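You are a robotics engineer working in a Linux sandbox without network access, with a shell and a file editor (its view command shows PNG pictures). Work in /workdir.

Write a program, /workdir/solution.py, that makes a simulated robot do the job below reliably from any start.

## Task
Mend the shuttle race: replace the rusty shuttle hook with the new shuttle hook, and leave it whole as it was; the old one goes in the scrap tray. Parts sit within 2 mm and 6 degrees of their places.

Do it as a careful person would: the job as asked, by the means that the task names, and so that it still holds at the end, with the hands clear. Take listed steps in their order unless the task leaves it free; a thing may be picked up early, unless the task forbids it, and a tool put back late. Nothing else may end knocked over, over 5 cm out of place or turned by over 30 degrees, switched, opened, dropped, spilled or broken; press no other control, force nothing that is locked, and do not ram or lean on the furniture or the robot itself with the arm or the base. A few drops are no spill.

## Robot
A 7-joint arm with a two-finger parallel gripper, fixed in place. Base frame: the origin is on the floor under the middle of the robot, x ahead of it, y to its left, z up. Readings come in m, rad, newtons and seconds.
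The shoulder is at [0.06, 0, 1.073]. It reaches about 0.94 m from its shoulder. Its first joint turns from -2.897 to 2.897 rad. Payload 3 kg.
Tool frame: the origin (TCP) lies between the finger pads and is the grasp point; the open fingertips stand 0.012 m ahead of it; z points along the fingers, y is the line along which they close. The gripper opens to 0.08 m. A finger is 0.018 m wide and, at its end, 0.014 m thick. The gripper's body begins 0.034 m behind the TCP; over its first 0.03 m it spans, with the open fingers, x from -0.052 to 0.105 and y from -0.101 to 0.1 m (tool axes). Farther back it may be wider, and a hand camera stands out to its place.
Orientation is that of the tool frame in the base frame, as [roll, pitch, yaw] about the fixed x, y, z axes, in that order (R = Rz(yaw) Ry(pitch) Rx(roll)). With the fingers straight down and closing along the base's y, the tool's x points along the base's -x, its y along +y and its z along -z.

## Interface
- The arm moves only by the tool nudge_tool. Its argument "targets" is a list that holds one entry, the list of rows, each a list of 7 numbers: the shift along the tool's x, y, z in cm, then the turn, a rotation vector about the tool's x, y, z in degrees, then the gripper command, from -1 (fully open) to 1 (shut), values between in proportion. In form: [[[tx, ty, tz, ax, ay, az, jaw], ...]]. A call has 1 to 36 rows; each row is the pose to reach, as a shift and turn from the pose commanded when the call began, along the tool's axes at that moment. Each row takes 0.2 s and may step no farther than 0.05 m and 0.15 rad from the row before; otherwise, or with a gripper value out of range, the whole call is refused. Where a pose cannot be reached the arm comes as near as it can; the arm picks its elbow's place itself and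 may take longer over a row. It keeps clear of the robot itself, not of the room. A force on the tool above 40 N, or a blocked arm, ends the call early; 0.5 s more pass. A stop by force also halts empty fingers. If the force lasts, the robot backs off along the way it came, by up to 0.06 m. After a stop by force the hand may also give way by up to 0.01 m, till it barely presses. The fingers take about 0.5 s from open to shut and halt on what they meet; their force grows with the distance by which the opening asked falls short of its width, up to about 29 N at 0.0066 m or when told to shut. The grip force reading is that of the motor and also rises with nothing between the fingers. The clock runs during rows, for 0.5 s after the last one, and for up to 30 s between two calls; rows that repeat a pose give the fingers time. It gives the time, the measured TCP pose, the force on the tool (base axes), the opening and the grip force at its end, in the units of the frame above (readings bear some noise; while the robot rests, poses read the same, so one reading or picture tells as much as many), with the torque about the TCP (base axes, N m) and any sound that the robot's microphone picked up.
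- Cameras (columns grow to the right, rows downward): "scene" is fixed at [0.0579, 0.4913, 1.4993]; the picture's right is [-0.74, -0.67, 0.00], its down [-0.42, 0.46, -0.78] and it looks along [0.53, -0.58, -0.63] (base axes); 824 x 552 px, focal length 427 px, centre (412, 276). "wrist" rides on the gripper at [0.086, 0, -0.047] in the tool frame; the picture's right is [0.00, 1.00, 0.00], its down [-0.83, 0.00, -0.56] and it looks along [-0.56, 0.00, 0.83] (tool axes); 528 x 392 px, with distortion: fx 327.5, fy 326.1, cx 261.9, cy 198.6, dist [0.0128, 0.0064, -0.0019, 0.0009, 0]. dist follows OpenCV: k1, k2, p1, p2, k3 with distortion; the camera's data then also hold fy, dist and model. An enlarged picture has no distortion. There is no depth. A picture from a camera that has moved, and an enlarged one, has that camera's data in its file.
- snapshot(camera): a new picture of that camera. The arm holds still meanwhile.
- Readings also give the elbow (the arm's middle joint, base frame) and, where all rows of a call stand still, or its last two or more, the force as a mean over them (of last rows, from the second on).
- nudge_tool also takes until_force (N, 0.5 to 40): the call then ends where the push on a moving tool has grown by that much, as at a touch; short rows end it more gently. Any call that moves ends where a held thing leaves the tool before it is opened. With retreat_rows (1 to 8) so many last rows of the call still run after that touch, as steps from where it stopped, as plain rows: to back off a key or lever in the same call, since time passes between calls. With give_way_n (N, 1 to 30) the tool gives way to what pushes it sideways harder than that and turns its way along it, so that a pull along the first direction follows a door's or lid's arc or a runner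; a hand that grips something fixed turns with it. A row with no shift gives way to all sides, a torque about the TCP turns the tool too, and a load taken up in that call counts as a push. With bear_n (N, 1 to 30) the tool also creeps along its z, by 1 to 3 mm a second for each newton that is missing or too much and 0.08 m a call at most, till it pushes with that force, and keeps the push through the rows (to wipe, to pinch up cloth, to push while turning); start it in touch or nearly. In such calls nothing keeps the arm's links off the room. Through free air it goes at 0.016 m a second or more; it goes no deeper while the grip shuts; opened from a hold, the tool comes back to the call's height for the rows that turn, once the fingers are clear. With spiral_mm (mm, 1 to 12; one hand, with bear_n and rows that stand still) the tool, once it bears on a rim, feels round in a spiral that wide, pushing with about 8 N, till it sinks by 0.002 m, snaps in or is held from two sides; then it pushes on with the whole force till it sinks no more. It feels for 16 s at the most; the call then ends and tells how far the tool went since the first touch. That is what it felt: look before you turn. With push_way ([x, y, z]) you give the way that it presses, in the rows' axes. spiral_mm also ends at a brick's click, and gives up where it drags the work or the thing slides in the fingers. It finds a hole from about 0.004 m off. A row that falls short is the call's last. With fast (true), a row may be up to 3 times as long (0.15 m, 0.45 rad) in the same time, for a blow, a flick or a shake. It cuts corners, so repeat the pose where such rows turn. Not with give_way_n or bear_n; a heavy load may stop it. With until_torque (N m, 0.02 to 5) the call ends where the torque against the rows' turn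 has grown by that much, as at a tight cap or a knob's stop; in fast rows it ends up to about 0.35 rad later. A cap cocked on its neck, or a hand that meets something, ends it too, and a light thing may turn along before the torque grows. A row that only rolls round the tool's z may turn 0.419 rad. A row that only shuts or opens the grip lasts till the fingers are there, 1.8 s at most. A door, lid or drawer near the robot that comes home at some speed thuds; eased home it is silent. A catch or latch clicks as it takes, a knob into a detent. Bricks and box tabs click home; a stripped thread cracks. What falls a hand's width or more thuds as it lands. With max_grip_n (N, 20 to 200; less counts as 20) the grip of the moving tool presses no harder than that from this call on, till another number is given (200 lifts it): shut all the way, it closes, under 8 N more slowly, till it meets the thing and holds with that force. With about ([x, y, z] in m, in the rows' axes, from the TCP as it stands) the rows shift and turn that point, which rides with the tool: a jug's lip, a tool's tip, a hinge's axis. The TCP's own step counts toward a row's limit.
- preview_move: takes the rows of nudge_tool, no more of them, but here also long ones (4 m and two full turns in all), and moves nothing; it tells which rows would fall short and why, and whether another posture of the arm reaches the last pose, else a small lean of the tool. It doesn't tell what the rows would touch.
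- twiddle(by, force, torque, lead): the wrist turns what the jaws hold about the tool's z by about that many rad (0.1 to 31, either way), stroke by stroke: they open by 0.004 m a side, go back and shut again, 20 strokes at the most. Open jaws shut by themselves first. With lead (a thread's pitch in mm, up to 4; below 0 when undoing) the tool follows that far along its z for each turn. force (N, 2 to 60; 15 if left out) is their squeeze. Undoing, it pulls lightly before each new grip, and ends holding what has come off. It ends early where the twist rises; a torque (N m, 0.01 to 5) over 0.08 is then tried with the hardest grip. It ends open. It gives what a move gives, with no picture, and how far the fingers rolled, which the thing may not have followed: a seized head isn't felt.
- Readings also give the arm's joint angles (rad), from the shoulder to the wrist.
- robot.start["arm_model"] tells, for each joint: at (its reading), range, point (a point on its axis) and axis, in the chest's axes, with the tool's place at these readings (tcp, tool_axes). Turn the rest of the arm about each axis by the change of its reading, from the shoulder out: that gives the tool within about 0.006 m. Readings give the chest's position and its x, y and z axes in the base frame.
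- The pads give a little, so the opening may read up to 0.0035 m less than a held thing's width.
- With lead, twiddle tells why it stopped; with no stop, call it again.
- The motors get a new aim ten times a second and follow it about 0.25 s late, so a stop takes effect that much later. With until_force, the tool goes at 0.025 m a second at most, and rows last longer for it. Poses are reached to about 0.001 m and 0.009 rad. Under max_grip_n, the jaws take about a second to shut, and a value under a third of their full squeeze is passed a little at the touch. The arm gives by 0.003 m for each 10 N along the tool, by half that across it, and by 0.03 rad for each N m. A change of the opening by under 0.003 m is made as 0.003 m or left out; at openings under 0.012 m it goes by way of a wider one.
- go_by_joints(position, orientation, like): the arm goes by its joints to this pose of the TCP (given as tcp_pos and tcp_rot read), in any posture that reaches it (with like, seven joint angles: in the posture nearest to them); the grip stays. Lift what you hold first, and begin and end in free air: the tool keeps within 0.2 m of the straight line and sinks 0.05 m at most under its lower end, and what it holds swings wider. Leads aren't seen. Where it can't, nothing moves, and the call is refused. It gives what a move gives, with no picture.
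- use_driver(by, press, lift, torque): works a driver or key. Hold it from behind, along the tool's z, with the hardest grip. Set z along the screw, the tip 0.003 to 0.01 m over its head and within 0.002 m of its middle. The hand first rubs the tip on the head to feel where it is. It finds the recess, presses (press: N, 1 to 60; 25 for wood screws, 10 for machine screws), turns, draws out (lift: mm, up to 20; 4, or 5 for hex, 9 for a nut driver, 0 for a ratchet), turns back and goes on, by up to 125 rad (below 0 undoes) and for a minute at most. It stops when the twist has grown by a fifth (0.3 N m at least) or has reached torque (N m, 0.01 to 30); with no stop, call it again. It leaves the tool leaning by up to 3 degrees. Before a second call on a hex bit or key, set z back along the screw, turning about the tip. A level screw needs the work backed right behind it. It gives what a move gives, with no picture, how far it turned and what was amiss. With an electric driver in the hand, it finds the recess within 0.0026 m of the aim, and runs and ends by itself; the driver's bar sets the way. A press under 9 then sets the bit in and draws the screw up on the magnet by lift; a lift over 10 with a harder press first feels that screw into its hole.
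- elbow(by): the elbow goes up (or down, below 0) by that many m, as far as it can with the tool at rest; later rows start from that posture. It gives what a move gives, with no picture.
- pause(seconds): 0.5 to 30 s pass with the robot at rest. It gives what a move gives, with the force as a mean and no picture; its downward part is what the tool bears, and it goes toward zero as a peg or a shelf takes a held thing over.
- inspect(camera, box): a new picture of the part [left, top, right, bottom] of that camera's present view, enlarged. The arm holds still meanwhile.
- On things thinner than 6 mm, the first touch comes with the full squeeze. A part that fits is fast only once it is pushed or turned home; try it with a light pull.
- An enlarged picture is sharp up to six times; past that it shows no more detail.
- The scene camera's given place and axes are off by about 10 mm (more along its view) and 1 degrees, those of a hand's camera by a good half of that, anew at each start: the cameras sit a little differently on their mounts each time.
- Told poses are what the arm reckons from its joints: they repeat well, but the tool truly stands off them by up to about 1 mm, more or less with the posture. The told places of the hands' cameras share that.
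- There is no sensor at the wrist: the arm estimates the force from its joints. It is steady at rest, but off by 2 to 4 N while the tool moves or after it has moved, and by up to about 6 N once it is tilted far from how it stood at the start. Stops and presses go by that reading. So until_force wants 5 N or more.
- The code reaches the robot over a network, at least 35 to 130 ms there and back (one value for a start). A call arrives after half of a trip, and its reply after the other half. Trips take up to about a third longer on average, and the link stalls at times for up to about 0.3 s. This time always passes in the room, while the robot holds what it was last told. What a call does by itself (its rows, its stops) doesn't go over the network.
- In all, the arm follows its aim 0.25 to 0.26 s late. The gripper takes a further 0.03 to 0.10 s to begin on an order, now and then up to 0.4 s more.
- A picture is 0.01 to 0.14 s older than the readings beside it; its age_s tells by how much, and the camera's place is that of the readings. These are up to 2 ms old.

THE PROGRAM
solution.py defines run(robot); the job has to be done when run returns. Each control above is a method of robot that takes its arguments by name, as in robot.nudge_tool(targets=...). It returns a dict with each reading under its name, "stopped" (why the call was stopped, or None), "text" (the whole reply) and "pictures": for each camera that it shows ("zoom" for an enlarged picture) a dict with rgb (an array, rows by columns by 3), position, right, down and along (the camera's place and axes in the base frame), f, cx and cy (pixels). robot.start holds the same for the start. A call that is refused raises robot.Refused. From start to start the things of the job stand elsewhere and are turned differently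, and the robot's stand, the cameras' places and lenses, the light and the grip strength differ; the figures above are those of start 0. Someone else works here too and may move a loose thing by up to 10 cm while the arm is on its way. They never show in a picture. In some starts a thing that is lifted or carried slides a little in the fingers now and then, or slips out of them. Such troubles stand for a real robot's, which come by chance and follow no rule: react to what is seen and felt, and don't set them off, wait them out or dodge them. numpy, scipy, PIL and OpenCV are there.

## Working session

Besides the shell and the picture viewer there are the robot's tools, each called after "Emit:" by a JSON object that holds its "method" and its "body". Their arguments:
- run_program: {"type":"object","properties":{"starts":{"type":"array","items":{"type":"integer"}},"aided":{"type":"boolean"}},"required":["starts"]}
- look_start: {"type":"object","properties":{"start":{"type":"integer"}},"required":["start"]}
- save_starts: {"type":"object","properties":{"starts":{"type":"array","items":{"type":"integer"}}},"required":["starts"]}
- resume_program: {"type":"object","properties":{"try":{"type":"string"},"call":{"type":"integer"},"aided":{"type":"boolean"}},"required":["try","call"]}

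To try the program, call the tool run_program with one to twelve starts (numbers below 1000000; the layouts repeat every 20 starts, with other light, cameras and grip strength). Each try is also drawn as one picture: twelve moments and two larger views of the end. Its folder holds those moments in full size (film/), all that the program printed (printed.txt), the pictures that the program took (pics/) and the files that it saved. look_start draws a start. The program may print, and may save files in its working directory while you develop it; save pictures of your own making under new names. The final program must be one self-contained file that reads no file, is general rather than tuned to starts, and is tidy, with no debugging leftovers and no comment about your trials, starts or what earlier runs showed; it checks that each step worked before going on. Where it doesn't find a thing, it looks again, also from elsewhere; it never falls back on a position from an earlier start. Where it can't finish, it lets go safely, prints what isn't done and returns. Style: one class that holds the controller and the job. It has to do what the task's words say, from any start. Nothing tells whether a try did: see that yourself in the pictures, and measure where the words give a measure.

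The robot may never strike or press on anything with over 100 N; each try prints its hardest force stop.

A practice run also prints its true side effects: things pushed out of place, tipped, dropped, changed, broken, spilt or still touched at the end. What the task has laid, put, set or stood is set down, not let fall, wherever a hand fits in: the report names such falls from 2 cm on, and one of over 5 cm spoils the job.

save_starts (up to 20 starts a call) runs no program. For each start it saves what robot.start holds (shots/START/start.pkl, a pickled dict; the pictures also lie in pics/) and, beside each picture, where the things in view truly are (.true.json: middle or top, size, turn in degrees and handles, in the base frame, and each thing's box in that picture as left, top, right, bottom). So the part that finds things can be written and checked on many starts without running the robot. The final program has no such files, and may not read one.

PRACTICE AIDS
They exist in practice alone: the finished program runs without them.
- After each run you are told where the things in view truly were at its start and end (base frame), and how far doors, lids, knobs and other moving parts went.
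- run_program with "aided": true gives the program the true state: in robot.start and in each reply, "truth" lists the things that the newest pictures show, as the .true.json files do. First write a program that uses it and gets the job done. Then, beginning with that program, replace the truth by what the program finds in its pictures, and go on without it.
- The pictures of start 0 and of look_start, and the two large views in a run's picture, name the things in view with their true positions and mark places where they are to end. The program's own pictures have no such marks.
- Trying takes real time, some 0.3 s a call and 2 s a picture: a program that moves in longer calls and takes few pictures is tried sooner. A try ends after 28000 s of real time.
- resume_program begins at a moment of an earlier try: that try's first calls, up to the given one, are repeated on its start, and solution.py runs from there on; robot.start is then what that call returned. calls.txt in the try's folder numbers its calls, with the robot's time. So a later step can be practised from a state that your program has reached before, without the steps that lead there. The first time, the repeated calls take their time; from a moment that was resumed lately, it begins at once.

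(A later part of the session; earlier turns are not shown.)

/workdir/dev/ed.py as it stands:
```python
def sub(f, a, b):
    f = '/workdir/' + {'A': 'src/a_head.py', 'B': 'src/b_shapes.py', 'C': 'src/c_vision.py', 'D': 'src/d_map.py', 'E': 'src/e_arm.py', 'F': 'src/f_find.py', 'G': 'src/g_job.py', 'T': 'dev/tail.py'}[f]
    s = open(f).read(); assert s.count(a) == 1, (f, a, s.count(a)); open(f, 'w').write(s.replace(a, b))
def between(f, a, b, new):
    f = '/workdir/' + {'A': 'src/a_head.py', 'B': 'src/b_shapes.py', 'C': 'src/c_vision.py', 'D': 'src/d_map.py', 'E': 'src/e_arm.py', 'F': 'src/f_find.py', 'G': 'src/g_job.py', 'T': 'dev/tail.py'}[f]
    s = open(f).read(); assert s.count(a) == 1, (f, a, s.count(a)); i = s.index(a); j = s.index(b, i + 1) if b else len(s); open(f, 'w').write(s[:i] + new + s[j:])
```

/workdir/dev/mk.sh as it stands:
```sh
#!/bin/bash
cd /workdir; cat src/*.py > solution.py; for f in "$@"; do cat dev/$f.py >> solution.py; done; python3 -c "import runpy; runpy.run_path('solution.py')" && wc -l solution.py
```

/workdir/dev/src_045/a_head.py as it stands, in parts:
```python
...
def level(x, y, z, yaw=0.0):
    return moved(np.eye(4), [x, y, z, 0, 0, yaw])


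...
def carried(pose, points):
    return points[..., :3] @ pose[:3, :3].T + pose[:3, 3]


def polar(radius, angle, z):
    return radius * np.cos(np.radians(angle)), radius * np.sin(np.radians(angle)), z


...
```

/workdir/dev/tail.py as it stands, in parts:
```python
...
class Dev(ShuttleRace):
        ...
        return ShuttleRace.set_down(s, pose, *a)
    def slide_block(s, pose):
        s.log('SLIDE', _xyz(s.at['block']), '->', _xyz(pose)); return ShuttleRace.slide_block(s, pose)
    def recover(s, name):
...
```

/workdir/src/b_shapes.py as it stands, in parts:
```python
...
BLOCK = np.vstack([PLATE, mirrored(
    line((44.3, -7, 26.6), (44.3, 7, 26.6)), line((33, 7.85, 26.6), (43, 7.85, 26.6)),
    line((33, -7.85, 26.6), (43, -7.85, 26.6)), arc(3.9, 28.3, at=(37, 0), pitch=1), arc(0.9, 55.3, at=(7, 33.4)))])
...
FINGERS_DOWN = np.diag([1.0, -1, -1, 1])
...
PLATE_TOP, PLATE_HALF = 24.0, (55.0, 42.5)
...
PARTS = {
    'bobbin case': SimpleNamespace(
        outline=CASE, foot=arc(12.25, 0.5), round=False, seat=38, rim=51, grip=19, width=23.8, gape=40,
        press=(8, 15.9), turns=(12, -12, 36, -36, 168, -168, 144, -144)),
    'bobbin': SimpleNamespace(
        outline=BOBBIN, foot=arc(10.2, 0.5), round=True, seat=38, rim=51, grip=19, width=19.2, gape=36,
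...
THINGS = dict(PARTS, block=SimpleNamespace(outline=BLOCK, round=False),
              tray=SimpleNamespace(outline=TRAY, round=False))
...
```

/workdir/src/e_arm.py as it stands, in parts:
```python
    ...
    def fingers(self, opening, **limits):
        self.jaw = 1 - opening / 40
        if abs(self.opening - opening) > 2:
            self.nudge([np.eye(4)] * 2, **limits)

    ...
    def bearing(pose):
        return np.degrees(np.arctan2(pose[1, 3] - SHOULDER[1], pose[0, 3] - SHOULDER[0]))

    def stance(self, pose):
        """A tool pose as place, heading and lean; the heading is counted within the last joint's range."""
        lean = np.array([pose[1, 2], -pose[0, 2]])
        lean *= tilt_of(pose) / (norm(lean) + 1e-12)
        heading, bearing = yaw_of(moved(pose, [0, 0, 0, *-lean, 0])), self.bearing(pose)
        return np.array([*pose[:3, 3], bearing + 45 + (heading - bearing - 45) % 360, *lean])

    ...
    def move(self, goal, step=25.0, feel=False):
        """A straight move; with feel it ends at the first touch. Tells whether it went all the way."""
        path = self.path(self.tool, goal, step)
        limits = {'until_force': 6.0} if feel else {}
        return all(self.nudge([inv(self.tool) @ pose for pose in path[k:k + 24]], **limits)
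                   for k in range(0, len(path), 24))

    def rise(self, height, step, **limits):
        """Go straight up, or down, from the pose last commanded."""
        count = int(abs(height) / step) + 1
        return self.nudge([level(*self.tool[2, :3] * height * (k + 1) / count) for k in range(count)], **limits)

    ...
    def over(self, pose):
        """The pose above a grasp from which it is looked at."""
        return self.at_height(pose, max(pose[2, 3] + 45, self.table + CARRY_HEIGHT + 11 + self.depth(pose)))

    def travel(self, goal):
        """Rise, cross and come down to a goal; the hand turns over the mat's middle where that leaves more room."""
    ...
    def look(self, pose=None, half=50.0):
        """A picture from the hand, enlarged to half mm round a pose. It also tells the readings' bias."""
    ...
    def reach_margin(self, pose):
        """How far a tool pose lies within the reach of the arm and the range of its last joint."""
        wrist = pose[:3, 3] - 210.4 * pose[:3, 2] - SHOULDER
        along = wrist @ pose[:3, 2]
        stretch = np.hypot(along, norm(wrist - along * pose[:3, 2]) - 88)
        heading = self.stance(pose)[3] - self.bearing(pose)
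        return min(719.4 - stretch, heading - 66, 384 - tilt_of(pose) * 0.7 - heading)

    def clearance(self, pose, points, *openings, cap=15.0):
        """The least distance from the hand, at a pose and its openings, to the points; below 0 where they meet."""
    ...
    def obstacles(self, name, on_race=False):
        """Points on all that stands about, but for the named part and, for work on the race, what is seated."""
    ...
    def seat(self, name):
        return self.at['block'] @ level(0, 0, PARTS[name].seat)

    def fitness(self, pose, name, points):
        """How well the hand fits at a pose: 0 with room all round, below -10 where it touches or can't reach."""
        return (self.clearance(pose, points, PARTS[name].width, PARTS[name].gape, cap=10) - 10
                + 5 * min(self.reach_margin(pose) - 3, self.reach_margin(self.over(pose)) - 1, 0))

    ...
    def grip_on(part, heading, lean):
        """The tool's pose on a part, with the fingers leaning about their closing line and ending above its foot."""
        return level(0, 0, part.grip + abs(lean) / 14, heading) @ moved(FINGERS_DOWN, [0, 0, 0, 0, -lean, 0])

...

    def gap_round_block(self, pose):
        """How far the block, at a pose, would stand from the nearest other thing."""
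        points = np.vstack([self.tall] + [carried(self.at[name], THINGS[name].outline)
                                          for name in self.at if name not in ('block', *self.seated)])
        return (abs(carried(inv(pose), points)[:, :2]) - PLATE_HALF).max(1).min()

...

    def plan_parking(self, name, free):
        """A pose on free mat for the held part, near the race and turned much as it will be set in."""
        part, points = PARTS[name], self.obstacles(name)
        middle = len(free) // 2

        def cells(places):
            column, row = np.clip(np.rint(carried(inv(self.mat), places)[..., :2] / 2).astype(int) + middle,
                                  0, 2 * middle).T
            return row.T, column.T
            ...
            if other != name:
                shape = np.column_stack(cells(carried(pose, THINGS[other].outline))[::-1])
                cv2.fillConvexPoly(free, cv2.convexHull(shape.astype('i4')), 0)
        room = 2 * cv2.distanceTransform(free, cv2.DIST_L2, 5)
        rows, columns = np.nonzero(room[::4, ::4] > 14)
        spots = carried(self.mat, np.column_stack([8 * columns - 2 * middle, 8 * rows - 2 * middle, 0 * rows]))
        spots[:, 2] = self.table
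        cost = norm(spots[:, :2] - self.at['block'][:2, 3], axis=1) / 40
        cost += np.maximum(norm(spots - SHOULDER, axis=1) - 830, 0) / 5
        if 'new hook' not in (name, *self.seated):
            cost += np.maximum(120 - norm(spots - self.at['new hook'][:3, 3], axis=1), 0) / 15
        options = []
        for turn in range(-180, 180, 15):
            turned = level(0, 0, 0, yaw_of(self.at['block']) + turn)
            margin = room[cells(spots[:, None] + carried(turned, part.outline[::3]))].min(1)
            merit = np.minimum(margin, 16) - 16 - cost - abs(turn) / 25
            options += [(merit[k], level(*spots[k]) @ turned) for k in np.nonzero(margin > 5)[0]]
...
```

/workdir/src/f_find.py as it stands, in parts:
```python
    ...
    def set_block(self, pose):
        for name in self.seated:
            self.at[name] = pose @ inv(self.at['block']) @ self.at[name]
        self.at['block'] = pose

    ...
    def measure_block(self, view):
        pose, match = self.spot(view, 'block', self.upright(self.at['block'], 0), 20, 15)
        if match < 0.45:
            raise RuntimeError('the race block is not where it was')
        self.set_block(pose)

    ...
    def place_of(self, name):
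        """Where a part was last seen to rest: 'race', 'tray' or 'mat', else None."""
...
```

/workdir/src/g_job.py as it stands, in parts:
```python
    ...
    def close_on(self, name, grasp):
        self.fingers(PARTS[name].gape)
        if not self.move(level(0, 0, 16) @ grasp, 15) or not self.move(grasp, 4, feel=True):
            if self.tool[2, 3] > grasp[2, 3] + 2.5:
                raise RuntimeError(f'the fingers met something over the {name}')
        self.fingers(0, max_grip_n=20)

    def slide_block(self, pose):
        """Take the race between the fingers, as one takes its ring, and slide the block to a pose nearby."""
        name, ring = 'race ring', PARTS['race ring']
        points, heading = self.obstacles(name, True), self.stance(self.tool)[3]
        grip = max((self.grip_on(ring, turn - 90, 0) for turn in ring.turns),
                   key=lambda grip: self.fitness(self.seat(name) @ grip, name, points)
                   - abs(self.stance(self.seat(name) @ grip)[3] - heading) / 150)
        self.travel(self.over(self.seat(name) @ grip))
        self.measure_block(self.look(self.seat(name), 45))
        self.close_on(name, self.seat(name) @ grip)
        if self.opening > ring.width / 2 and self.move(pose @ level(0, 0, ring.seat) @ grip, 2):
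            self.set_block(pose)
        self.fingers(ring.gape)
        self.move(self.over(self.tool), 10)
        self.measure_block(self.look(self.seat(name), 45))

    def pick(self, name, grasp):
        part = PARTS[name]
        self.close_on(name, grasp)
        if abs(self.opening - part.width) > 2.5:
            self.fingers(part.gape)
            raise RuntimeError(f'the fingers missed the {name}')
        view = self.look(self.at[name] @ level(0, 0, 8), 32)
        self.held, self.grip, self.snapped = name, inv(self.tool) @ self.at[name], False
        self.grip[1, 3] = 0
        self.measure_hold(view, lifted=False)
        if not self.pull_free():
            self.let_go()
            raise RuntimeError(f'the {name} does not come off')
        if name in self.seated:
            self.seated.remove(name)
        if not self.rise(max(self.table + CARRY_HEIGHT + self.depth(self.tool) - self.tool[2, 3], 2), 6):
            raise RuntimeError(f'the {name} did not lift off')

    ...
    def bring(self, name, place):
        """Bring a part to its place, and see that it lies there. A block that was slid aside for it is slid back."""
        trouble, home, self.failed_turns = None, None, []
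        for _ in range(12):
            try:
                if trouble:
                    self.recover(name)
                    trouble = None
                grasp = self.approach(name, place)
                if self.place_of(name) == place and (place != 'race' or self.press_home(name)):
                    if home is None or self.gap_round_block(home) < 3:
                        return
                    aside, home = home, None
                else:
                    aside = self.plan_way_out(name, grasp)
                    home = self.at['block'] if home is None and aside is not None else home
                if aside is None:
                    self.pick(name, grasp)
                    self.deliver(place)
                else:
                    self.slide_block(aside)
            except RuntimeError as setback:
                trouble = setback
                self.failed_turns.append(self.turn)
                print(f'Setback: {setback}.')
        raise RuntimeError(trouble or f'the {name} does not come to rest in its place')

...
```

```bash
cd /workdir/dev; python3 - <<'E'
from ed import *
between('E', "    def gap_round_block", "    def plan_parking", '''    def block_may_go(self, pose):
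        """Whether the block can be shifted to a pose: the race is open, and the place is free and within reach."""
        points = np.vstack([self.tall] + [carried(self.at[name], THINGS[name].outline)
                                          for name in self.at if name not in ('block', *self.seated)])
        gap = (abs(carried(inv(pose), points)[:, :2]) - PLATE_HALF).max(1).min()
        tool = level(*pose[:2, 3], self.table + PARTS['race ring'].rim, self.bearing(pose) + 180) @ FINGERS_DOWN
        return 'race ring' not in self.seated and gap > 3 and self.reach_margin(tool) > 3

    def plan_way_out(self, name, grasp):
        """Where to shift the block if it hems in the grasp of a part on the mat, else None."""
        def room(pose):
            return self.clearance(grasp, carried(pose, BLOCK), PARTS[name].gape, cap=8)

        block = self.at['block']
        if room(block) > 1 or self.place_of(name) != 'mat':
            return None
        poses = [level(*polar(shift, angle, 0)) @ block for shift in (8, 16, 24) for angle in range(0, 360, 20)]
        return max((pose for pose in poses if room(pose) > 3 and self.block_may_go(pose)),
                   key=lambda pose: room(pose) - norm(pose - block) / 4, default=None)

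''')
sub('E', "SHOULDER, axis=1) - 830, 0) / 5", "SHOULDER, axis=1) - 830, 0) / 2")
between('G', "    def slide_block", "    def pick(", '''    def shift_block(self, pose):
        """Take the block by the open race, as one takes the ring, and set it down at a pose nearby."""
        name, ring = 'race ring', PARTS['race ring']
        points, heading = self.obstacles(name, True), self.stance(self.tool)[3]
        grip = max((self.grip_on(ring, turn - 90, 0) for turn in ring.turns),
                   key=lambda grip: self.fitness(self.seat(name) @ grip, name, points)
                   - abs(self.stance(self.seat(name) @ grip)[3] - heading) / 150)
        self.travel(self.over(self.seat(name) @ grip))
        self.measure_block(self.look(self.seat(name), 45))
        self.close_on(name, self.seat(name) @ grip)
        goal = pose @ inv(self.at['block']) @ self.tool
        if self.opening > ring.width / 2 and self.rise(7, 1.5, max_grip_n=200):
            self.move(level(0, 0, 7) @ goal, 3)
            self.move(goal, 1.5)
            self.set_block(pose)
        self.fingers(ring.gape)
        self.move(self.over(self.tool), 10)
        self.measure_block(self.look(self.seat(name), 45))

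''')
sub('G', "self.slide_block(aside)", "self.shift_block(aside)")
sub('G', "if home is None or self.gap_round_block(home) < 3:", "if home is None or not self.block_may_go(home):")
sub('G', "A block that was slid aside for it is slid back.", "A block that was set aside for it is set back.")
sub('T', "def slide_block(s, pose):", "def shift_block(s, pose):")
sub('T', "ShuttleRace.slide_block", "ShuttleRace.shift_block")
E
./mk.sh tail res e1
```

```text
1331 solution.py
```

Emit:
{"method": "resume_program", "body": {"try": "046_start220", "call": 98, "aided": true}}

```text
start 220: the program ran to its end; ended at 241 s after 87 calls; force stops 0; side effects: none; picture: runs/054_start220/film.png
truly, at the start (base frame, m): race block middle [0.713, 0.443, 0.804], turned 74.0 degrees; new shuttle hook middle [0.785, 0.524, 0.784], turned 152.0 degrees; race ring middle [0.713, 0.443, 0.816], turned 74.0 degrees; bobbin case middle [0.701, 0.446, 0.823], turned 74.0 degrees; race scrap top [0.636, 0.325, 0.781], turned -72.0 degrees; lid middle [0.35, 0.591, 0.844], turned -135.0 degrees; small jar middle [0.35, 0.591, 0.811], turned -135.0 degrees; thread spool middle [0.434, 0.511, 0.809], turned -54.0 degrees; thread spool middle [0.468, 0.545, 0.809], turned 144.0 degrees; thread spool middle [0.502, 0.511, 0.809], turned -133.0 degrees; thread spool middle [0.502, 0.579, 0.809], turned -172.0 degrees; button middle [0.42, 0.623, 0.777], turned -132.0 degrees; button middle [0.395, 0.649, 0.777], turned -85.0 degrees; thread spool middle [0.536, 0.545, 0.809], turned 179.0 degrees; spool rack middle [0.502, 0.545, 0.798], turned -135.0 degrees; button middle [0.444, 0.646, 0.777], turned -121.0 degrees
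truly, at the end (base frame, m): race block middle [0.712, 0.444, 0.804], turned 71.0 degrees; new shuttle hook middle [0.708, 0.445, 0.82], turned 72.0 degrees; green bobbin middle [0.644, 0.497, 0.783], turned 104.0 degrees; race ring middle [0.564, 0.393, 0.782], turned 58.0 degrees; bobbin case middle [0.608, 0.437, 0.785], turned 73.0 degrees; rusty shuttle hook middle [0.626, 0.323, 0.788], turned 74.0 degrees; race scrap top [0.636, 0.325, 0.781], turned -72.0 degrees; scrap tray middle [0.636, 0.325, 0.787], turned -72.0 degrees; thread spool middle [0.57, 0.579, 0.809], turned -27.0 degrees; thread spool middle [0.536, 0.545, 0.809], turned 179.0 degrees; thread spool middle [0.502, 0.511, 0.809], turned -133.0 degrees; spool rack middle [0.502, 0.545, 0.798], turned -135.0 degrees; tailor's chalk middle [0.644, 0.672, 0.778], turned -115.0 degrees; small jar middle [0.35, 0.591, 0.811], turned -135.0 degrees; leaflet middle [0.991, 0.774, 0.908], turned 45.0 degrees
Setback: the new hook has shifted in the fingers.
```

```bash
cd /workdir; grep "PICK\|spot\|DONE\|SLIDE\|lower\|1.  *\] *->.* w [45][0-9]" runs/054_start220/log.txt | grep -v "spot.* \(40\|55\|10\|15\|240\) \["| cut -c1-150 | head -50
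```

```text
  2 117.4  spot 2 new hook 20 [787.6 528.1 775.9 y153.1 t0.0] m 0.78  TRUE [787.0 527.7 777.0 y152.0 t0]
  2 117.4 SLIDE [713.6 442.7 777.3 y73.4 t0.0] -> [701.3 432.4 777.3 y73.4 t0.0]
  4 120.2  spot 4 block 20 [713.5 442.9 777.1 y73.5 t0.0] m 0.73 rel [0.2 0.1 -0.2 y0.2 t0.0] TRUE [713.0 443.0 777.0 y74.0 t0]
  9 127.7    nudge 5 [-0.03  0.01 -7.    0.    0.    0.    1.  ]  -> [711.5 442.1 825.4] F [5.5, 1.6, -12.9] w 51.5  
 10 129.4    nudge 6 [-13.48   7.06  -6.98   0.02   0.24   0.16   1.  ]  -> [701.9 432.5 838.7] F [1.9, 0.7, -15.5] w 51.5  
 11 131.9    nudge 9 [-1.77 -0.05 13.2   0.02  0.02  0.16  1.  ]  -> [699.6 432.  827.3] F [2.7, 2.0, -12.5] w 51.4  
 14 135.5  spot 14 block 20 [701.0 432.5 777.0 y75.1 t0.0] m 0.71 rel [-0.0 0.4 -0.2 y1.8 t0.0] TRUE [700.0 432.0 777.0 y75.0 t0]
 16 138.3  spot 16 new hook 20 [787.5 528.5 776.2 y152.5 t0.0] m 0.74  TRUE [787.0 527.7 777.0 y152.0 t0]
 16 138.3 PICK new hook [787.5 528.5 798.0 y14.0 t46.0] turn -49 room 6.0 reach 2.6
 29 162.0  lower new hook True rel [-72.1 179.5 -36.9 y179.9 t0.3]
 39 180.8  spot 39 new hook 20 [507.9 409.4 777.2 y-102.0 t0.0] m 0.65  TRUE [508.9 408.9 777.0 y-103.0 t0]
 39 180.8 PICK new hook [507.9 409.4 796.2 y148.0 t0.0] turn -20 room 15.0 reach 39.6
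 50 200.5  spot 50 block 20 [701.3 432.0 777.5 y74.9 t0.0] m 0.85 rel [0.4 -1.3 0.4 y-0.3 t0.0] TRUE [700.0 432.0 777.0 y75.0 t0]
 53 204.1  lower new hook True rel [0.0 -1.1 -0.2 y-0.0 t0.3]
 57 207.7  spot 57 block 20 [701.6 431.9 777.2 y75.0 t0.1] m 0.80 rel [-0.1 -0.3 -0.4 y0.0 t0.0] TRUE [700.0 432.0 777.0 y75.0 t0]
 57 207.7  spot 57 new hook 20 [702.5 431.5 813.3 y76.0 t0.1] m 0.87 rel [-0.2 -1.0 36.2 y1.0 t0.0] TRUE [701.1 432.0 813.0 y76.0 t0]
 57 207.7 SLIDE [701.6 431.9 777.2 y75.0 t0.1] -> [713.6 442.7 777.3 y73.4 t0.0]
 59 209.3  spot 59 block 20 [701.3 432.1 777.4 y74.9 t0.0] m 0.80 rel [0.1 0.3 0.2 y-0.0 t0.0] TRUE [700.0 432.0 777.0 y75.0 t0]
 64 216.6    nudge 5 [-0.01  0.03 -7.    0.    0.    0.    1.  ]  -> [700.9 431.  825.7] F [1.6, -0.3, -14.8] w 51.5  
 69 222.6  spot 69 block 20 [712.7 444.1 777.4 y71.4 t0.0] m 0.81 rel [1.1 1.2 0.1 y-2.0 t0.0] TRUE [712.0 444.0 777.0 y71.0 t0]
 71 223.9  spot 71 block 20 [712.8 443.8 777.3 y71.3 t0.0] m 0.80 rel [-0.3 -0.2 -0.1 y-0.0 t0.0] TRUE [712.0 444.0 777.0 y71.0 t0]
 71 223.9  spot 71 new hook 20 [714.1 442.8 813.6 y72.0 t0.0] m 0.85 rel [-0.5 -1.5 36.3 y0.7 t0.0] TRUE [713.0 443.7 813.0 y72.0 t0]
 71 223.9 PICK new hook [714.1 442.8 832.6 y-38.0 t0.0] turn -20 room 15.0 reach 16.7
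 80 234.1  spot 80 block 20 [712.9 443.7 777.3 y71.3 t0.0] m 0.84 rel [-0.1 -0.1 -0.0 y-0.0 t0.0] TRUE [712.0 444.0 777.0 y71.0 t0]
 83 237.7  lower new hook True rel [0.0 -0.4 0.0 y0.3 t0.0]
 87 241.2  spot 87 block 20 [713.0 443.9 777.3 y71.3 t0.1] m 0.79 rel [0.3 -0.0 0.0 y0.1 t0.0] TRUE [712.0 444.0 777.0 y71.0 t0]
 87 241.2  spot 87 new hook 20 [713.3 443.8 813.5 y71.9 t0.0] m 0.86 rel [-0.0 -0.4 36.2 y0.5 t0.0] TRUE [712.0 443.7 813.0 y72.0 t0]
```

```bash
cd /workdir; ls; wc -l src/*.py; cat dev/mk.sh; cat src/a_head.py src/b_shapes.py
```

```text
dev
pics
runs
shots
solution.py
src
start0
   68 src/a_head.py
   73 src/b_shapes.py
  168 src/c_vision.py
   33 src/d_map.py
  288 src/e_arm.py
  326 src/f_find.py
  276 src/g_job.py
 1232 total
#!/bin/bash
cd /workdir; cat src/*.py > solution.py; for f in "$@"; do cat dev/$f.py >> solution.py; done; python3 -c "import runpy; runpy.run_path('solution.py')" && wc -l solution.py
"""Mend the shuttle race: strip it, scrap the rusty hook, fit the new one and rebuild it.

Lengths are in mm and angles in degrees. A pose is a 4 x 4 matrix. A part's own frame has
its origin on the part's axis, at its underside. An outline is an array of edge points,
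each row a position and the direction of the edge there.
"""
from contextlib import suppress
from itertools import cycle, product
from types import SimpleNamespace

import cv2
import numpy as np
from numpy.linalg import inv, norm
from scipy.spatial.transform import Rotation


def moved(start, change):
    """A pose shifted by change[:3] and turned about its origin by the vector change[3:]."""
    result = start.copy()
    result[:3, 3] += change[:3]
    result[:3, :3] = cv2.Rodrigues(np.radians(np.array(change[3:], float)))[0] @ start[:3, :3]
    return result


def level(x, y, z, yaw=0.0):
    return moved(np.eye(4), [x, y, z, 0, 0, yaw])


def yaw_of(pose):
    return np.degrees(np.arctan2(pose[1, 0], pose[0, 0]))


def tilt_of(pose):
    return np.degrees(np.arccos(min(1.0, abs(pose[2, 2]))))


def wrap(angle):
    return (angle + 180) % 360 - 180


def carried(pose, points):
    return points[..., :3] @ pose[:3, :3].T + pose[:3, 3]


def polar(radius, angle, z):
    return radius * np.cos(np.radians(angle)), radius * np.sin(np.radians(angle)), z


def arc(radius, z, first=0, last=360, at=(0, 0), pitch=1.5):
    count = max(8, int(radius * np.radians(last - first) / pitch))
    t = np.radians(first + (last - first) * (np.arange(count) + 0.5) / count)
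    return np.column_stack([at[0] + radius * np.cos(t), at[1] + radius * np.sin(t), z + 0 * t,
                            -np.sin(t), np.cos(t), 0 * t])


def line(a, b, pitch=1.0):
    span = np.subtract(b, a, dtype=float)
    count = max(2, int(norm(span) / pitch))
    t = (np.arange(count)[:, None] + 0.5) / count
    return np.hstack([a + t * span, np.tile(span / norm(span), (count, 1))])


def mirrored(*pieces):
    """Outline pieces together with their mirror images across x = 0."""
    half = np.vstack(pieces)
    return np.vstack([half, half * [-1, 1, 1, -1, 1, 1]])


PLATE = mirrored(line((54.7, -40, 23.5), (54.7, 40, 23.5), 4), line((28, 41.7, 23.5), (52, 41.7, 23.5), 4),
                 line((0, -41.7, 23.5), (52, -41.7, 23.5), 4))
BLOCK = np.vstack([PLATE, mirrored(
    line((44.3, -7, 26.6), (44.3, 7, 26.6)), line((33, 7.85, 26.6), (43, 7.85, 26.6)),
    line((33, -7.85, 26.6), (43, -7.85, 26.6)), arc(3.9, 28.3, at=(37, 0), pitch=1), arc(0.9, 55.3, at=(7, 33.4)))])
POSTS = mirrored(line((7, 33.4, 24), (7, 33.4, 57), 3))
CUP = arc(21.7, 41)
RING = np.vstack([arc(28, 10, pitch=3), arc(28.8, 9, pitch=3), arc(17.35, 10)])
BOBBIN = np.vstack([arc(10.2, 12, pitch=1), arc(2.9, 12, pitch=0.7)])
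CASE = np.vstack([arc(11.2, 15.1, 112, 428), arc(12.25, 14, 112, 428), mirrored(
    line((3.95, 11.5, 14.7), (2.85, 35, 14.7)), line((0, 37.2, 14.7), (1.5, 37.2, 14.7)),
    line((9, -2, 15.9), (9, 2, 15.9)), line((0, 2.6, 15.9), (8, 2.6, 15.9)), line((0, -2.6, 15.9), (8, -2.6, 15.9)))])
HOOK = np.vstack([arc(20.8, 5, -10, 183), arc(16.55, 5, -10, 171, pitch=3), arc(12.35, 2.8, 142, 348, pitch=1),
                  line(polar(16.55, -12, 5), polar(20.8, -12, 5), 0.5),
                  line(polar(16.55, 172, 5), polar(20.9, 193, 5), 0.7),
                  line(polar(12.35, -6.4, 2.8), polar(16.5, -11.6, 2.8), 0.7),
                  line(polar(12.35, 134, 2.8), polar(16.5, 139, 2.8), 0.7), arc(1.1, 15)])
TRAY = mirrored(line((42.5, -30, 19), (42.5, 30, 19), 3), line((0, 37.5, 19), (35, 37.5, 19), 3),
                line((0, -37.5, 19), (35, -37.5, 19), 3), line((39.5, -30, 19), (39.5, 30, 19), 3),
                line((0, 34.5, 19), (35, 34.5, 19), 3), line((0, -34.5, 19), (35, -34.5, 19), 3))

MOUNT = np.eye(4)
MOUNT[:3, :3] = Rotation.from_euler('xyz', [-34.2, 0, 90], degrees=True).as_matrix()
MOUNT[:3, 3] = 85.6, -0.2, -47.3
PAD = np.vstack([line((9.4, -4.4, 0), (9.4, 7.6, 0), 0.5), line((2, -6, 0), (7, -6, 0)),
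                 line((2, 9.35, 0), (12, 9.35, 0))])
PAD_FACE = np.array([[0, 0, 1, 9], [1, 0, 0, 0], [0, 1, 0, 0], [0, 0, 0, 1.0]])


FINGERS_DOWN = np.diag([1.0, -1, -1, 1])
SHOULDER = np.array([60, 0, 1073.0])
HAND_BOXES = np.array([[[-22, -101, -60], [22, 101, -34]], [[-32, -102, -110], [32, 102, -55]],
                       [[-52, -17, -110], [-22, 17, -37]], [[22, -16, -100], [105, 16, -34]],
                       [[-60, -60, -260], [60, 60, -110]]], float)
MAST = np.array([-160, 172.0])
# The way over the robot's camera mast: bearing, reach and height from the shoulder, lean of the hand, joint angles.
OVER_MAST = ((175, 520, 150, 0, (1.85, -0.4, 1.0, 1.9, 0.35, 1.4, 0.3)),
             (160, 340, 740, 80, (2.8, -0.5, 0, 1.2, 0, 1, 0)),
             (80, 340, 740, 80, (1.4, -0.5, 0, 1.2, 0, 1, 0)),
             (80, 520, 60, 0, (1.4, 0, 0, 2, 0, 1.1, 0)))
BENCH_HEIGHT = 780.0
CARRY_HEIGHT = 62.0
TRAY_FLOOR = 4.0
PLATE_TOP, PLATE_HALF = 24.0, (55.0, 42.5)
TIPPED = 4.0
HOOK_AIM = -0.7  # The hook has more play toward the driver than toward the wall of the race.
VIEWPOINTS = ((-95, 0), (-135, -30), (-135, 30), (-45, 0), (-185, 0), (-10, -60), (-160, 70), (-10, 60), (-160, -70))

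# seat: height in the race; rim: height at which the part lands when it misses the seat;
# grip: height of the TCP on the part; width and gape: finger opening on it and before taking it;
# turns: hand headings, from the part's -y, that meet a flat and miss the horn; foot: its lower edge;
# press: for a snap fit, the finger opening and the height on the part at which it is pushed home.
PARTS = {
    'bobbin case': SimpleNamespace(
        outline=CASE, foot=arc(12.25, 0.5), round=False, seat=38, rim=51, grip=19, width=23.8, gape=40,
        press=(8, 15.9), turns=(12, -12, 36, -36, 168, -168, 144, -144)),
    'bobbin': SimpleNamespace(
        outline=BOBBIN, foot=arc(10.2, 0.5), round=True, seat=38, rim=51, grip=19, width=19.2, gape=36,
        press=None, turns=range(-162, 180, 36)),
    'race ring': SimpleNamespace(
        outline=RING, foot=arc(28.8, 0.3, pitch=3), round=True, seat=34, rim=41, grip=13.5, width=56.8, gape=74,
        press=(38, 10), turns=range(-170, 180, 20)),
    'new hook': SimpleNamespace(
        outline=HOOK, foot=np.vstack([arc(12.35, 0.3, 150, 340), arc(20.8, 0.3, -10, 183)]), round=False, seat=36,
        rim=41, grip=19, width=3.6, gape=18, press=None, turns=range(-180, 180, 10)),
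}
PARTS['rusty hook'] = PARTS['new hook']
THINGS = dict(PARTS, block=SimpleNamespace(outline=BLOCK, round=False),
              tray=SimpleNamespace(outline=TRAY, round=False))
STEPS = [('bobbin case', 'mat'), ('bobbin', 'mat'), ('race ring', 'mat'), ('rusty hook', 'tray'),
         ('new hook', 'race'), ('race ring', 'race'), ('bobbin', 'race'), ('bobbin case', 'race')]
```

```bash
cd /workdir; cat src/g_job.py
```

```text
    # The job

    def approach(self, name, place):
        """Stand over a part as it will be gripped and measure it; gives the grasp."""
        self.travel(self.over(self.plan_grasp(name, place)))
        for _ in range(2):
            self.measure(name)
            grasp = self.plan_grasp(name, place)
            change = self.stance(self.over(grasp)) - self.stance(self.tool)
            if self.place_of(name) == place or max(norm(change[:3]), norm(change[3:])) < 12:
                break
            self.travel(self.over(grasp))
        return grasp

    def close_on(self, name, grasp):
        self.fingers(PARTS[name].gape)
        if not self.move(level(0, 0, 16) @ grasp, 15) or not self.move(grasp, 4, feel=True):
            if self.tool[2, 3] > grasp[2, 3] + 2.5:
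                raise RuntimeError(f'the fingers met something over the {name}')
        self.fingers(0, max_grip_n=20)

    def shift_block(self, pose):
        """Take the block by the open race, as one takes the ring, and set it down at a pose nearby."""
        name, ring = 'race ring', PARTS['race ring']
        points, heading = self.obstacles(name, True), self.stance(self.tool)[3]
        grip = max((self.grip_on(ring, turn - 90, 0) for turn in ring.turns),
                   key=lambda grip: self.fitness(self.seat(name) @ grip, name, points)
                   - abs(self.stance(self.seat(name) @ grip)[3] - heading) / 150)
        self.travel(self.over(self.seat(name) @ grip))
        self.measure_block(self.look(self.seat(name), 45))
        self.close_on(name, self.seat(name) @ grip)
        goal = pose @ inv(self.at['block']) @ self.tool
        if self.opening > ring.width / 2 and self.rise(7, 1.5, max_grip_n=200):
            self.move(level(0, 0, 7) @ goal, 3)
            self.move(goal, 1.5)
            self.set_block(pose)
        self.fingers(ring.gape)
        self.move(self.over(self.tool), 10)
        self.measure_block(self.look(self.seat(name), 45))

    def pick(self, name, grasp):
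        part = PARTS[name]
        self.close_on(name, grasp)
        if abs(self.opening - part.width) > 2.5:
            self.fingers(part.gape)
            raise RuntimeError(f'the fingers missed the {name}')
        view = self.look(self.at[name] @ level(0, 0, 8), 32)
        self.held, self.grip, self.snapped = name, inv(self.tool) @ self.at[name], False
        self.grip[1, 3] = 0
        self.measure_hold(view, lifted=False)
        if not self.pull_free():
            self.let_go()
            raise RuntimeError(f'the {name} does not come off')
        if name in self.seated:
            self.seated.remove(name)
        if not self.rise(max(self.table + CARRY_HEIGHT + self.depth(self.tool) - self.tool[2, 3], 2), 6):
            raise RuntimeError(f'the {name} did not lift off')

    def pull_free(self):
        """Lift the held part a little, and put it back if the block comes with it. Tells whether it is free."""
        unloaded = self.force[2]
        for _ in range(3):
            self.rise(8.5, 1.5, max_grip_n=200)
            if unloaded - self.force[2] < 9:
                return True
            self.rise(-8.5, 3)
        return False

    def hover(self, pose):
        """Carry the held part over a pose; gives a view of both."""
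        self.travel(self.at_height(pose, self.table + CARRY_HEIGHT) @ inv(self.grip))
        middle = (pose[:3, 3] + (self.tool @ self.grip)[:3, 3] + [0, 0, 10]) / 2
        view = self.look(level(*middle), 25 + 0.6 * (self.table + CARRY_HEIGHT - pose[2, 3]))
        with suppress(RuntimeError):
            self.measure_hold(view)
        return view

    def let_go(self):
        name, self.held = self.held, None
        self.at[name] = self.tool @ self.grip
        self.fingers(PARTS[name].gape)
        self.move(self.over(self.tool), 10)

    def set_down(self, pose, slack=3.0):
        """Lower the held part to a pose on a flat support and let go, unless it stops more than slack short of it."""
        name, goal = self.held, pose @ inv(self.grip)
        if self.move(level(0, 0, 35) @ goal, 15) and self.move(level(0, 0, 4) @ goal, 5, feel=True):
            self.lower(self.tool[2, 3] - goal[2, 3] + 0.5)
        if self.tool[2, 3] > goal[2, 3] + slack:
            return False
        self.let_go()
        self.at[name] = self.upright(self.at[name], pose[2, 3] - self.table)
        return True

    def park(self):
        """Set the held part down on the mat, at a spot that is seen to be bare."""
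        name, free, slack = self.held, self.free.copy(), 3.0
        for _ in range(8):
            pose = self.plan_parking(name, free.copy())
            view = self.hover(pose)
            area = np.vstack([PARTS[name].outline * [share, share, 0, 1, 1, 1] for share in (0.4, 0.8, 1.1)])
            area = area[self.unhidden(view, pose, area, self.screens())]
            pixels = self.pixels(view, self.to_camera(view, pose), area)
            if not len(area) or self.is_green(self.sample(view, pixels[None])).mean() > 0.95:
                if self.set_down(pose, slack):
                    return
                slack += 10
            cell = np.rint((inv(self.mat) @ pose)[:2, 3] / 2).astype(int) + len(free) // 2
            cv2.circle(free, cell.tolist(), 10, 0, -1)
        raise RuntimeError(f'no bare spot was found for the {name}')

    def scrap(self):
        """Set the held part down in the middle of the scrap tray."""
        name = self.held
        for _ in range(3):
            middle, yaw = self.at['tray'][:2, 3], yaw_of(self.tool @ self.grip)
            points = self.obstacles(name)
            poses = {turn: level(*middle, self.table + TRAY_FLOOR, yaw + turn) for turn in range(-180, 180, 10)}
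            pose = poses[max(poses, key=lambda turn: self.fitness(poses[turn] @ inv(self.grip), name, points)
                             - abs(turn) / 40)]
            self.hover(pose)
            self.at['tray'], match = self.spot(self.look(), 'tray', self.at['tray'], 25, 15)
            if match < 0.4:
                raise RuntimeError('the scrap tray is not where it was')
            if norm(self.at['tray'][:2, 3] - middle) < 6 and self.set_down(pose, 6):
                return
        raise RuntimeError(f'the {name} does not go into the scrap tray')

    def line_up(self, pose):
        """Bring the held part to a pose as exactly as the arm allows."""
        self.move(pose @ inv(self.grip), 5, feel=True)
        for _ in range(3):
            self.measure_hold(self.look(pose @ level(0, 0, 8), 32))
            error = (pose - self.tool @ self.grip)[:3, 3] * [1, 1, 0]
            if norm(error) < 0.45:
                return
            self.nudge([level(*0.7 * error @ self.tool[:3, :3])])

    def off_seat(self):
        """How far the held part is from its seat, in the block's axes."""
        return (inv(self.seat(self.held)) @ self.tool @ self.grip)[:3, 3]

    def insert(self):
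        """Set the held part into the race; after a miss it is measured anew and aimed a little to one side."""
        name, part = self.held, PARTS[self.held]
        for x, y in ((0, 0), (0, 0), (0.4, -0.4), (-0.4, 0.4), (0.4, 0.4), (-0.4, -0.4)):
            self.measure_block(self.hover(self.seat(name)))
            if not self.fits_race(name, self.grip):
                return self.park()
            mouth = self.at['block'] @ level(0, HOOK_AIM if name == 'new hook' else 0, part.rim + 3)
            if name == 'bobbin case':
                mouth[:2, 3] = self.at['bobbin'][:2, 3]
            self.line_up(mouth @ level(x, y, 0))
            self.lower(self.off_seat()[2] + 1)
            if self.off_seat()[2] > 2.5 and part.press:
                self.nudge([np.eye(4)] * 2, bear_n=9, spiral_mm=3)
            if self.off_seat()[2] < 2.5:
                return self.settle()
            if not self.pull_free():
                self.let_go()
                raise RuntimeError(f'the {name} has jammed')
        raise RuntimeError(f'the {name} does not go into the race')

    def settle(self):
        """Let go of a part that has gone in; the case first draws the bobbin to the middle."""
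        name = self.held
        if name == 'bobbin case' and norm(self.off_seat()[:2]) > 0.8 and not self.snapped:
            self.rise(2.5, 1.5)
            self.line_up(level(0, 0, 3.5) @ self.seat(name))
            self.lower(4.5)
        self.let_go()
        self.at[name] = self.seat(name)
        self.seated.append(name)

    def press_home(self, name):
        """Push a snap fit home with both fingertips. Tells whether the part now holds as it should."""
        if not PARTS[name].press:
            return True
        opening, top = PARTS[name].press
        for _ in range(2):
            if not self.snapped:
                self.fingers(opening)
                self.move(level(*self.at[name][:3, 3] + [0, 0, top + 17], yaw_of(self.tool)) @ FINGERS_DOWN, 10)
                self.lower(5)
                self.nudge([np.eye(4)] * 8, bear_n=30, give_way_n=3)
                self.rise(30, 6)
        return self.snapped

    def deliver(self, place):
        """Take the held part to a place; one that is held unfit for the race is first set down to be taken anew."""
        if place == 'tray':
            self.scrap()
        elif place == 'race' and self.fits_race(self.held, self.grip):
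            self.insert()
        else:
            self.park()

    def recover(self, name):
        """After a setback: get clear, set down what is held, and look over the whole mat again."""
        if self.held:
            self.park()
        self.move(self.over(self.tool), 10)
        self.fingers(80)
        views = []
        for thing in ('block', 'tray'):
            self.find_loose(views, thing)
        if name not in self.seated:
            self.find_loose(views, name)

    def bring(self, name, place):
        """Bring a part to its place, and see that it lies there. A block that was set aside for it is set back."""
        trouble, home, self.failed_turns = None, None, []
        for _ in range(12):
            try:
                if trouble:
                    self.recover(name)
                    trouble = None
                grasp = self.approach(name, place)
                if self.place_of(name) == place and (place != 'race' or self.press_home(name)):
                    if home is None or not self.block_may_go(home):
                        return
                    aside, home = home, None
                else:
                    aside = self.plan_way_out(name, grasp)
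                    home = self.at['block'] if home is None and aside is not None else home
                if aside is None:
                    self.pick(name, grasp)
                    self.deliver(place)
                else:
                    self.shift_block(aside)
            except RuntimeError as setback:
                trouble = setback
                self.failed_turns.append(self.turn)
                print(f'Setback: {setback}.')
        raise RuntimeError(trouble or f'the {name} does not come to rest in its place')

    def withdraw(self):
        """Set down whatever is still held and take the hand away."""
        if self.held:
            try:
                self.park()
            except RuntimeError:
                if self.held:
                    self.lower(min(self.tool[2, 3] - self.table, 140), 4)
                    self.let_go()
        if self.mat is not None:
            self.move(self.at_height(self.tool, max(self.tool[2, 3], self.table + 100)), 10)
            self.travel(self.overlook(self.mat[:2, 3], -135))

    def prepare(self):
        for _ in range(3):
            try:
                return self.survey()
            except RuntimeError as setback:
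                print(f'Setback: {setback}.')
        raise RuntimeError('the bench was not made out')

    def mend(self):
        left = list(STEPS)
        try:
            self.prepare()
            while left:
                self.bring(*left[0])
                left.pop(0)
            print('The new hook is in, the race is whole again and the rusty hook lies in the scrap tray.')
        except (RuntimeError, self.robot.Refused) as trouble:
            print(f'Stopped: {trouble}. Not done:', ', '.join(f'{name} to the {place}' for name, place in left))
        try:
            self.withdraw()
        except (RuntimeError, self.robot.Refused) as trouble:
            print(f'The hand could not withdraw: {trouble}.')


def run(robot):
    ShuttleRace(robot).mend()
```

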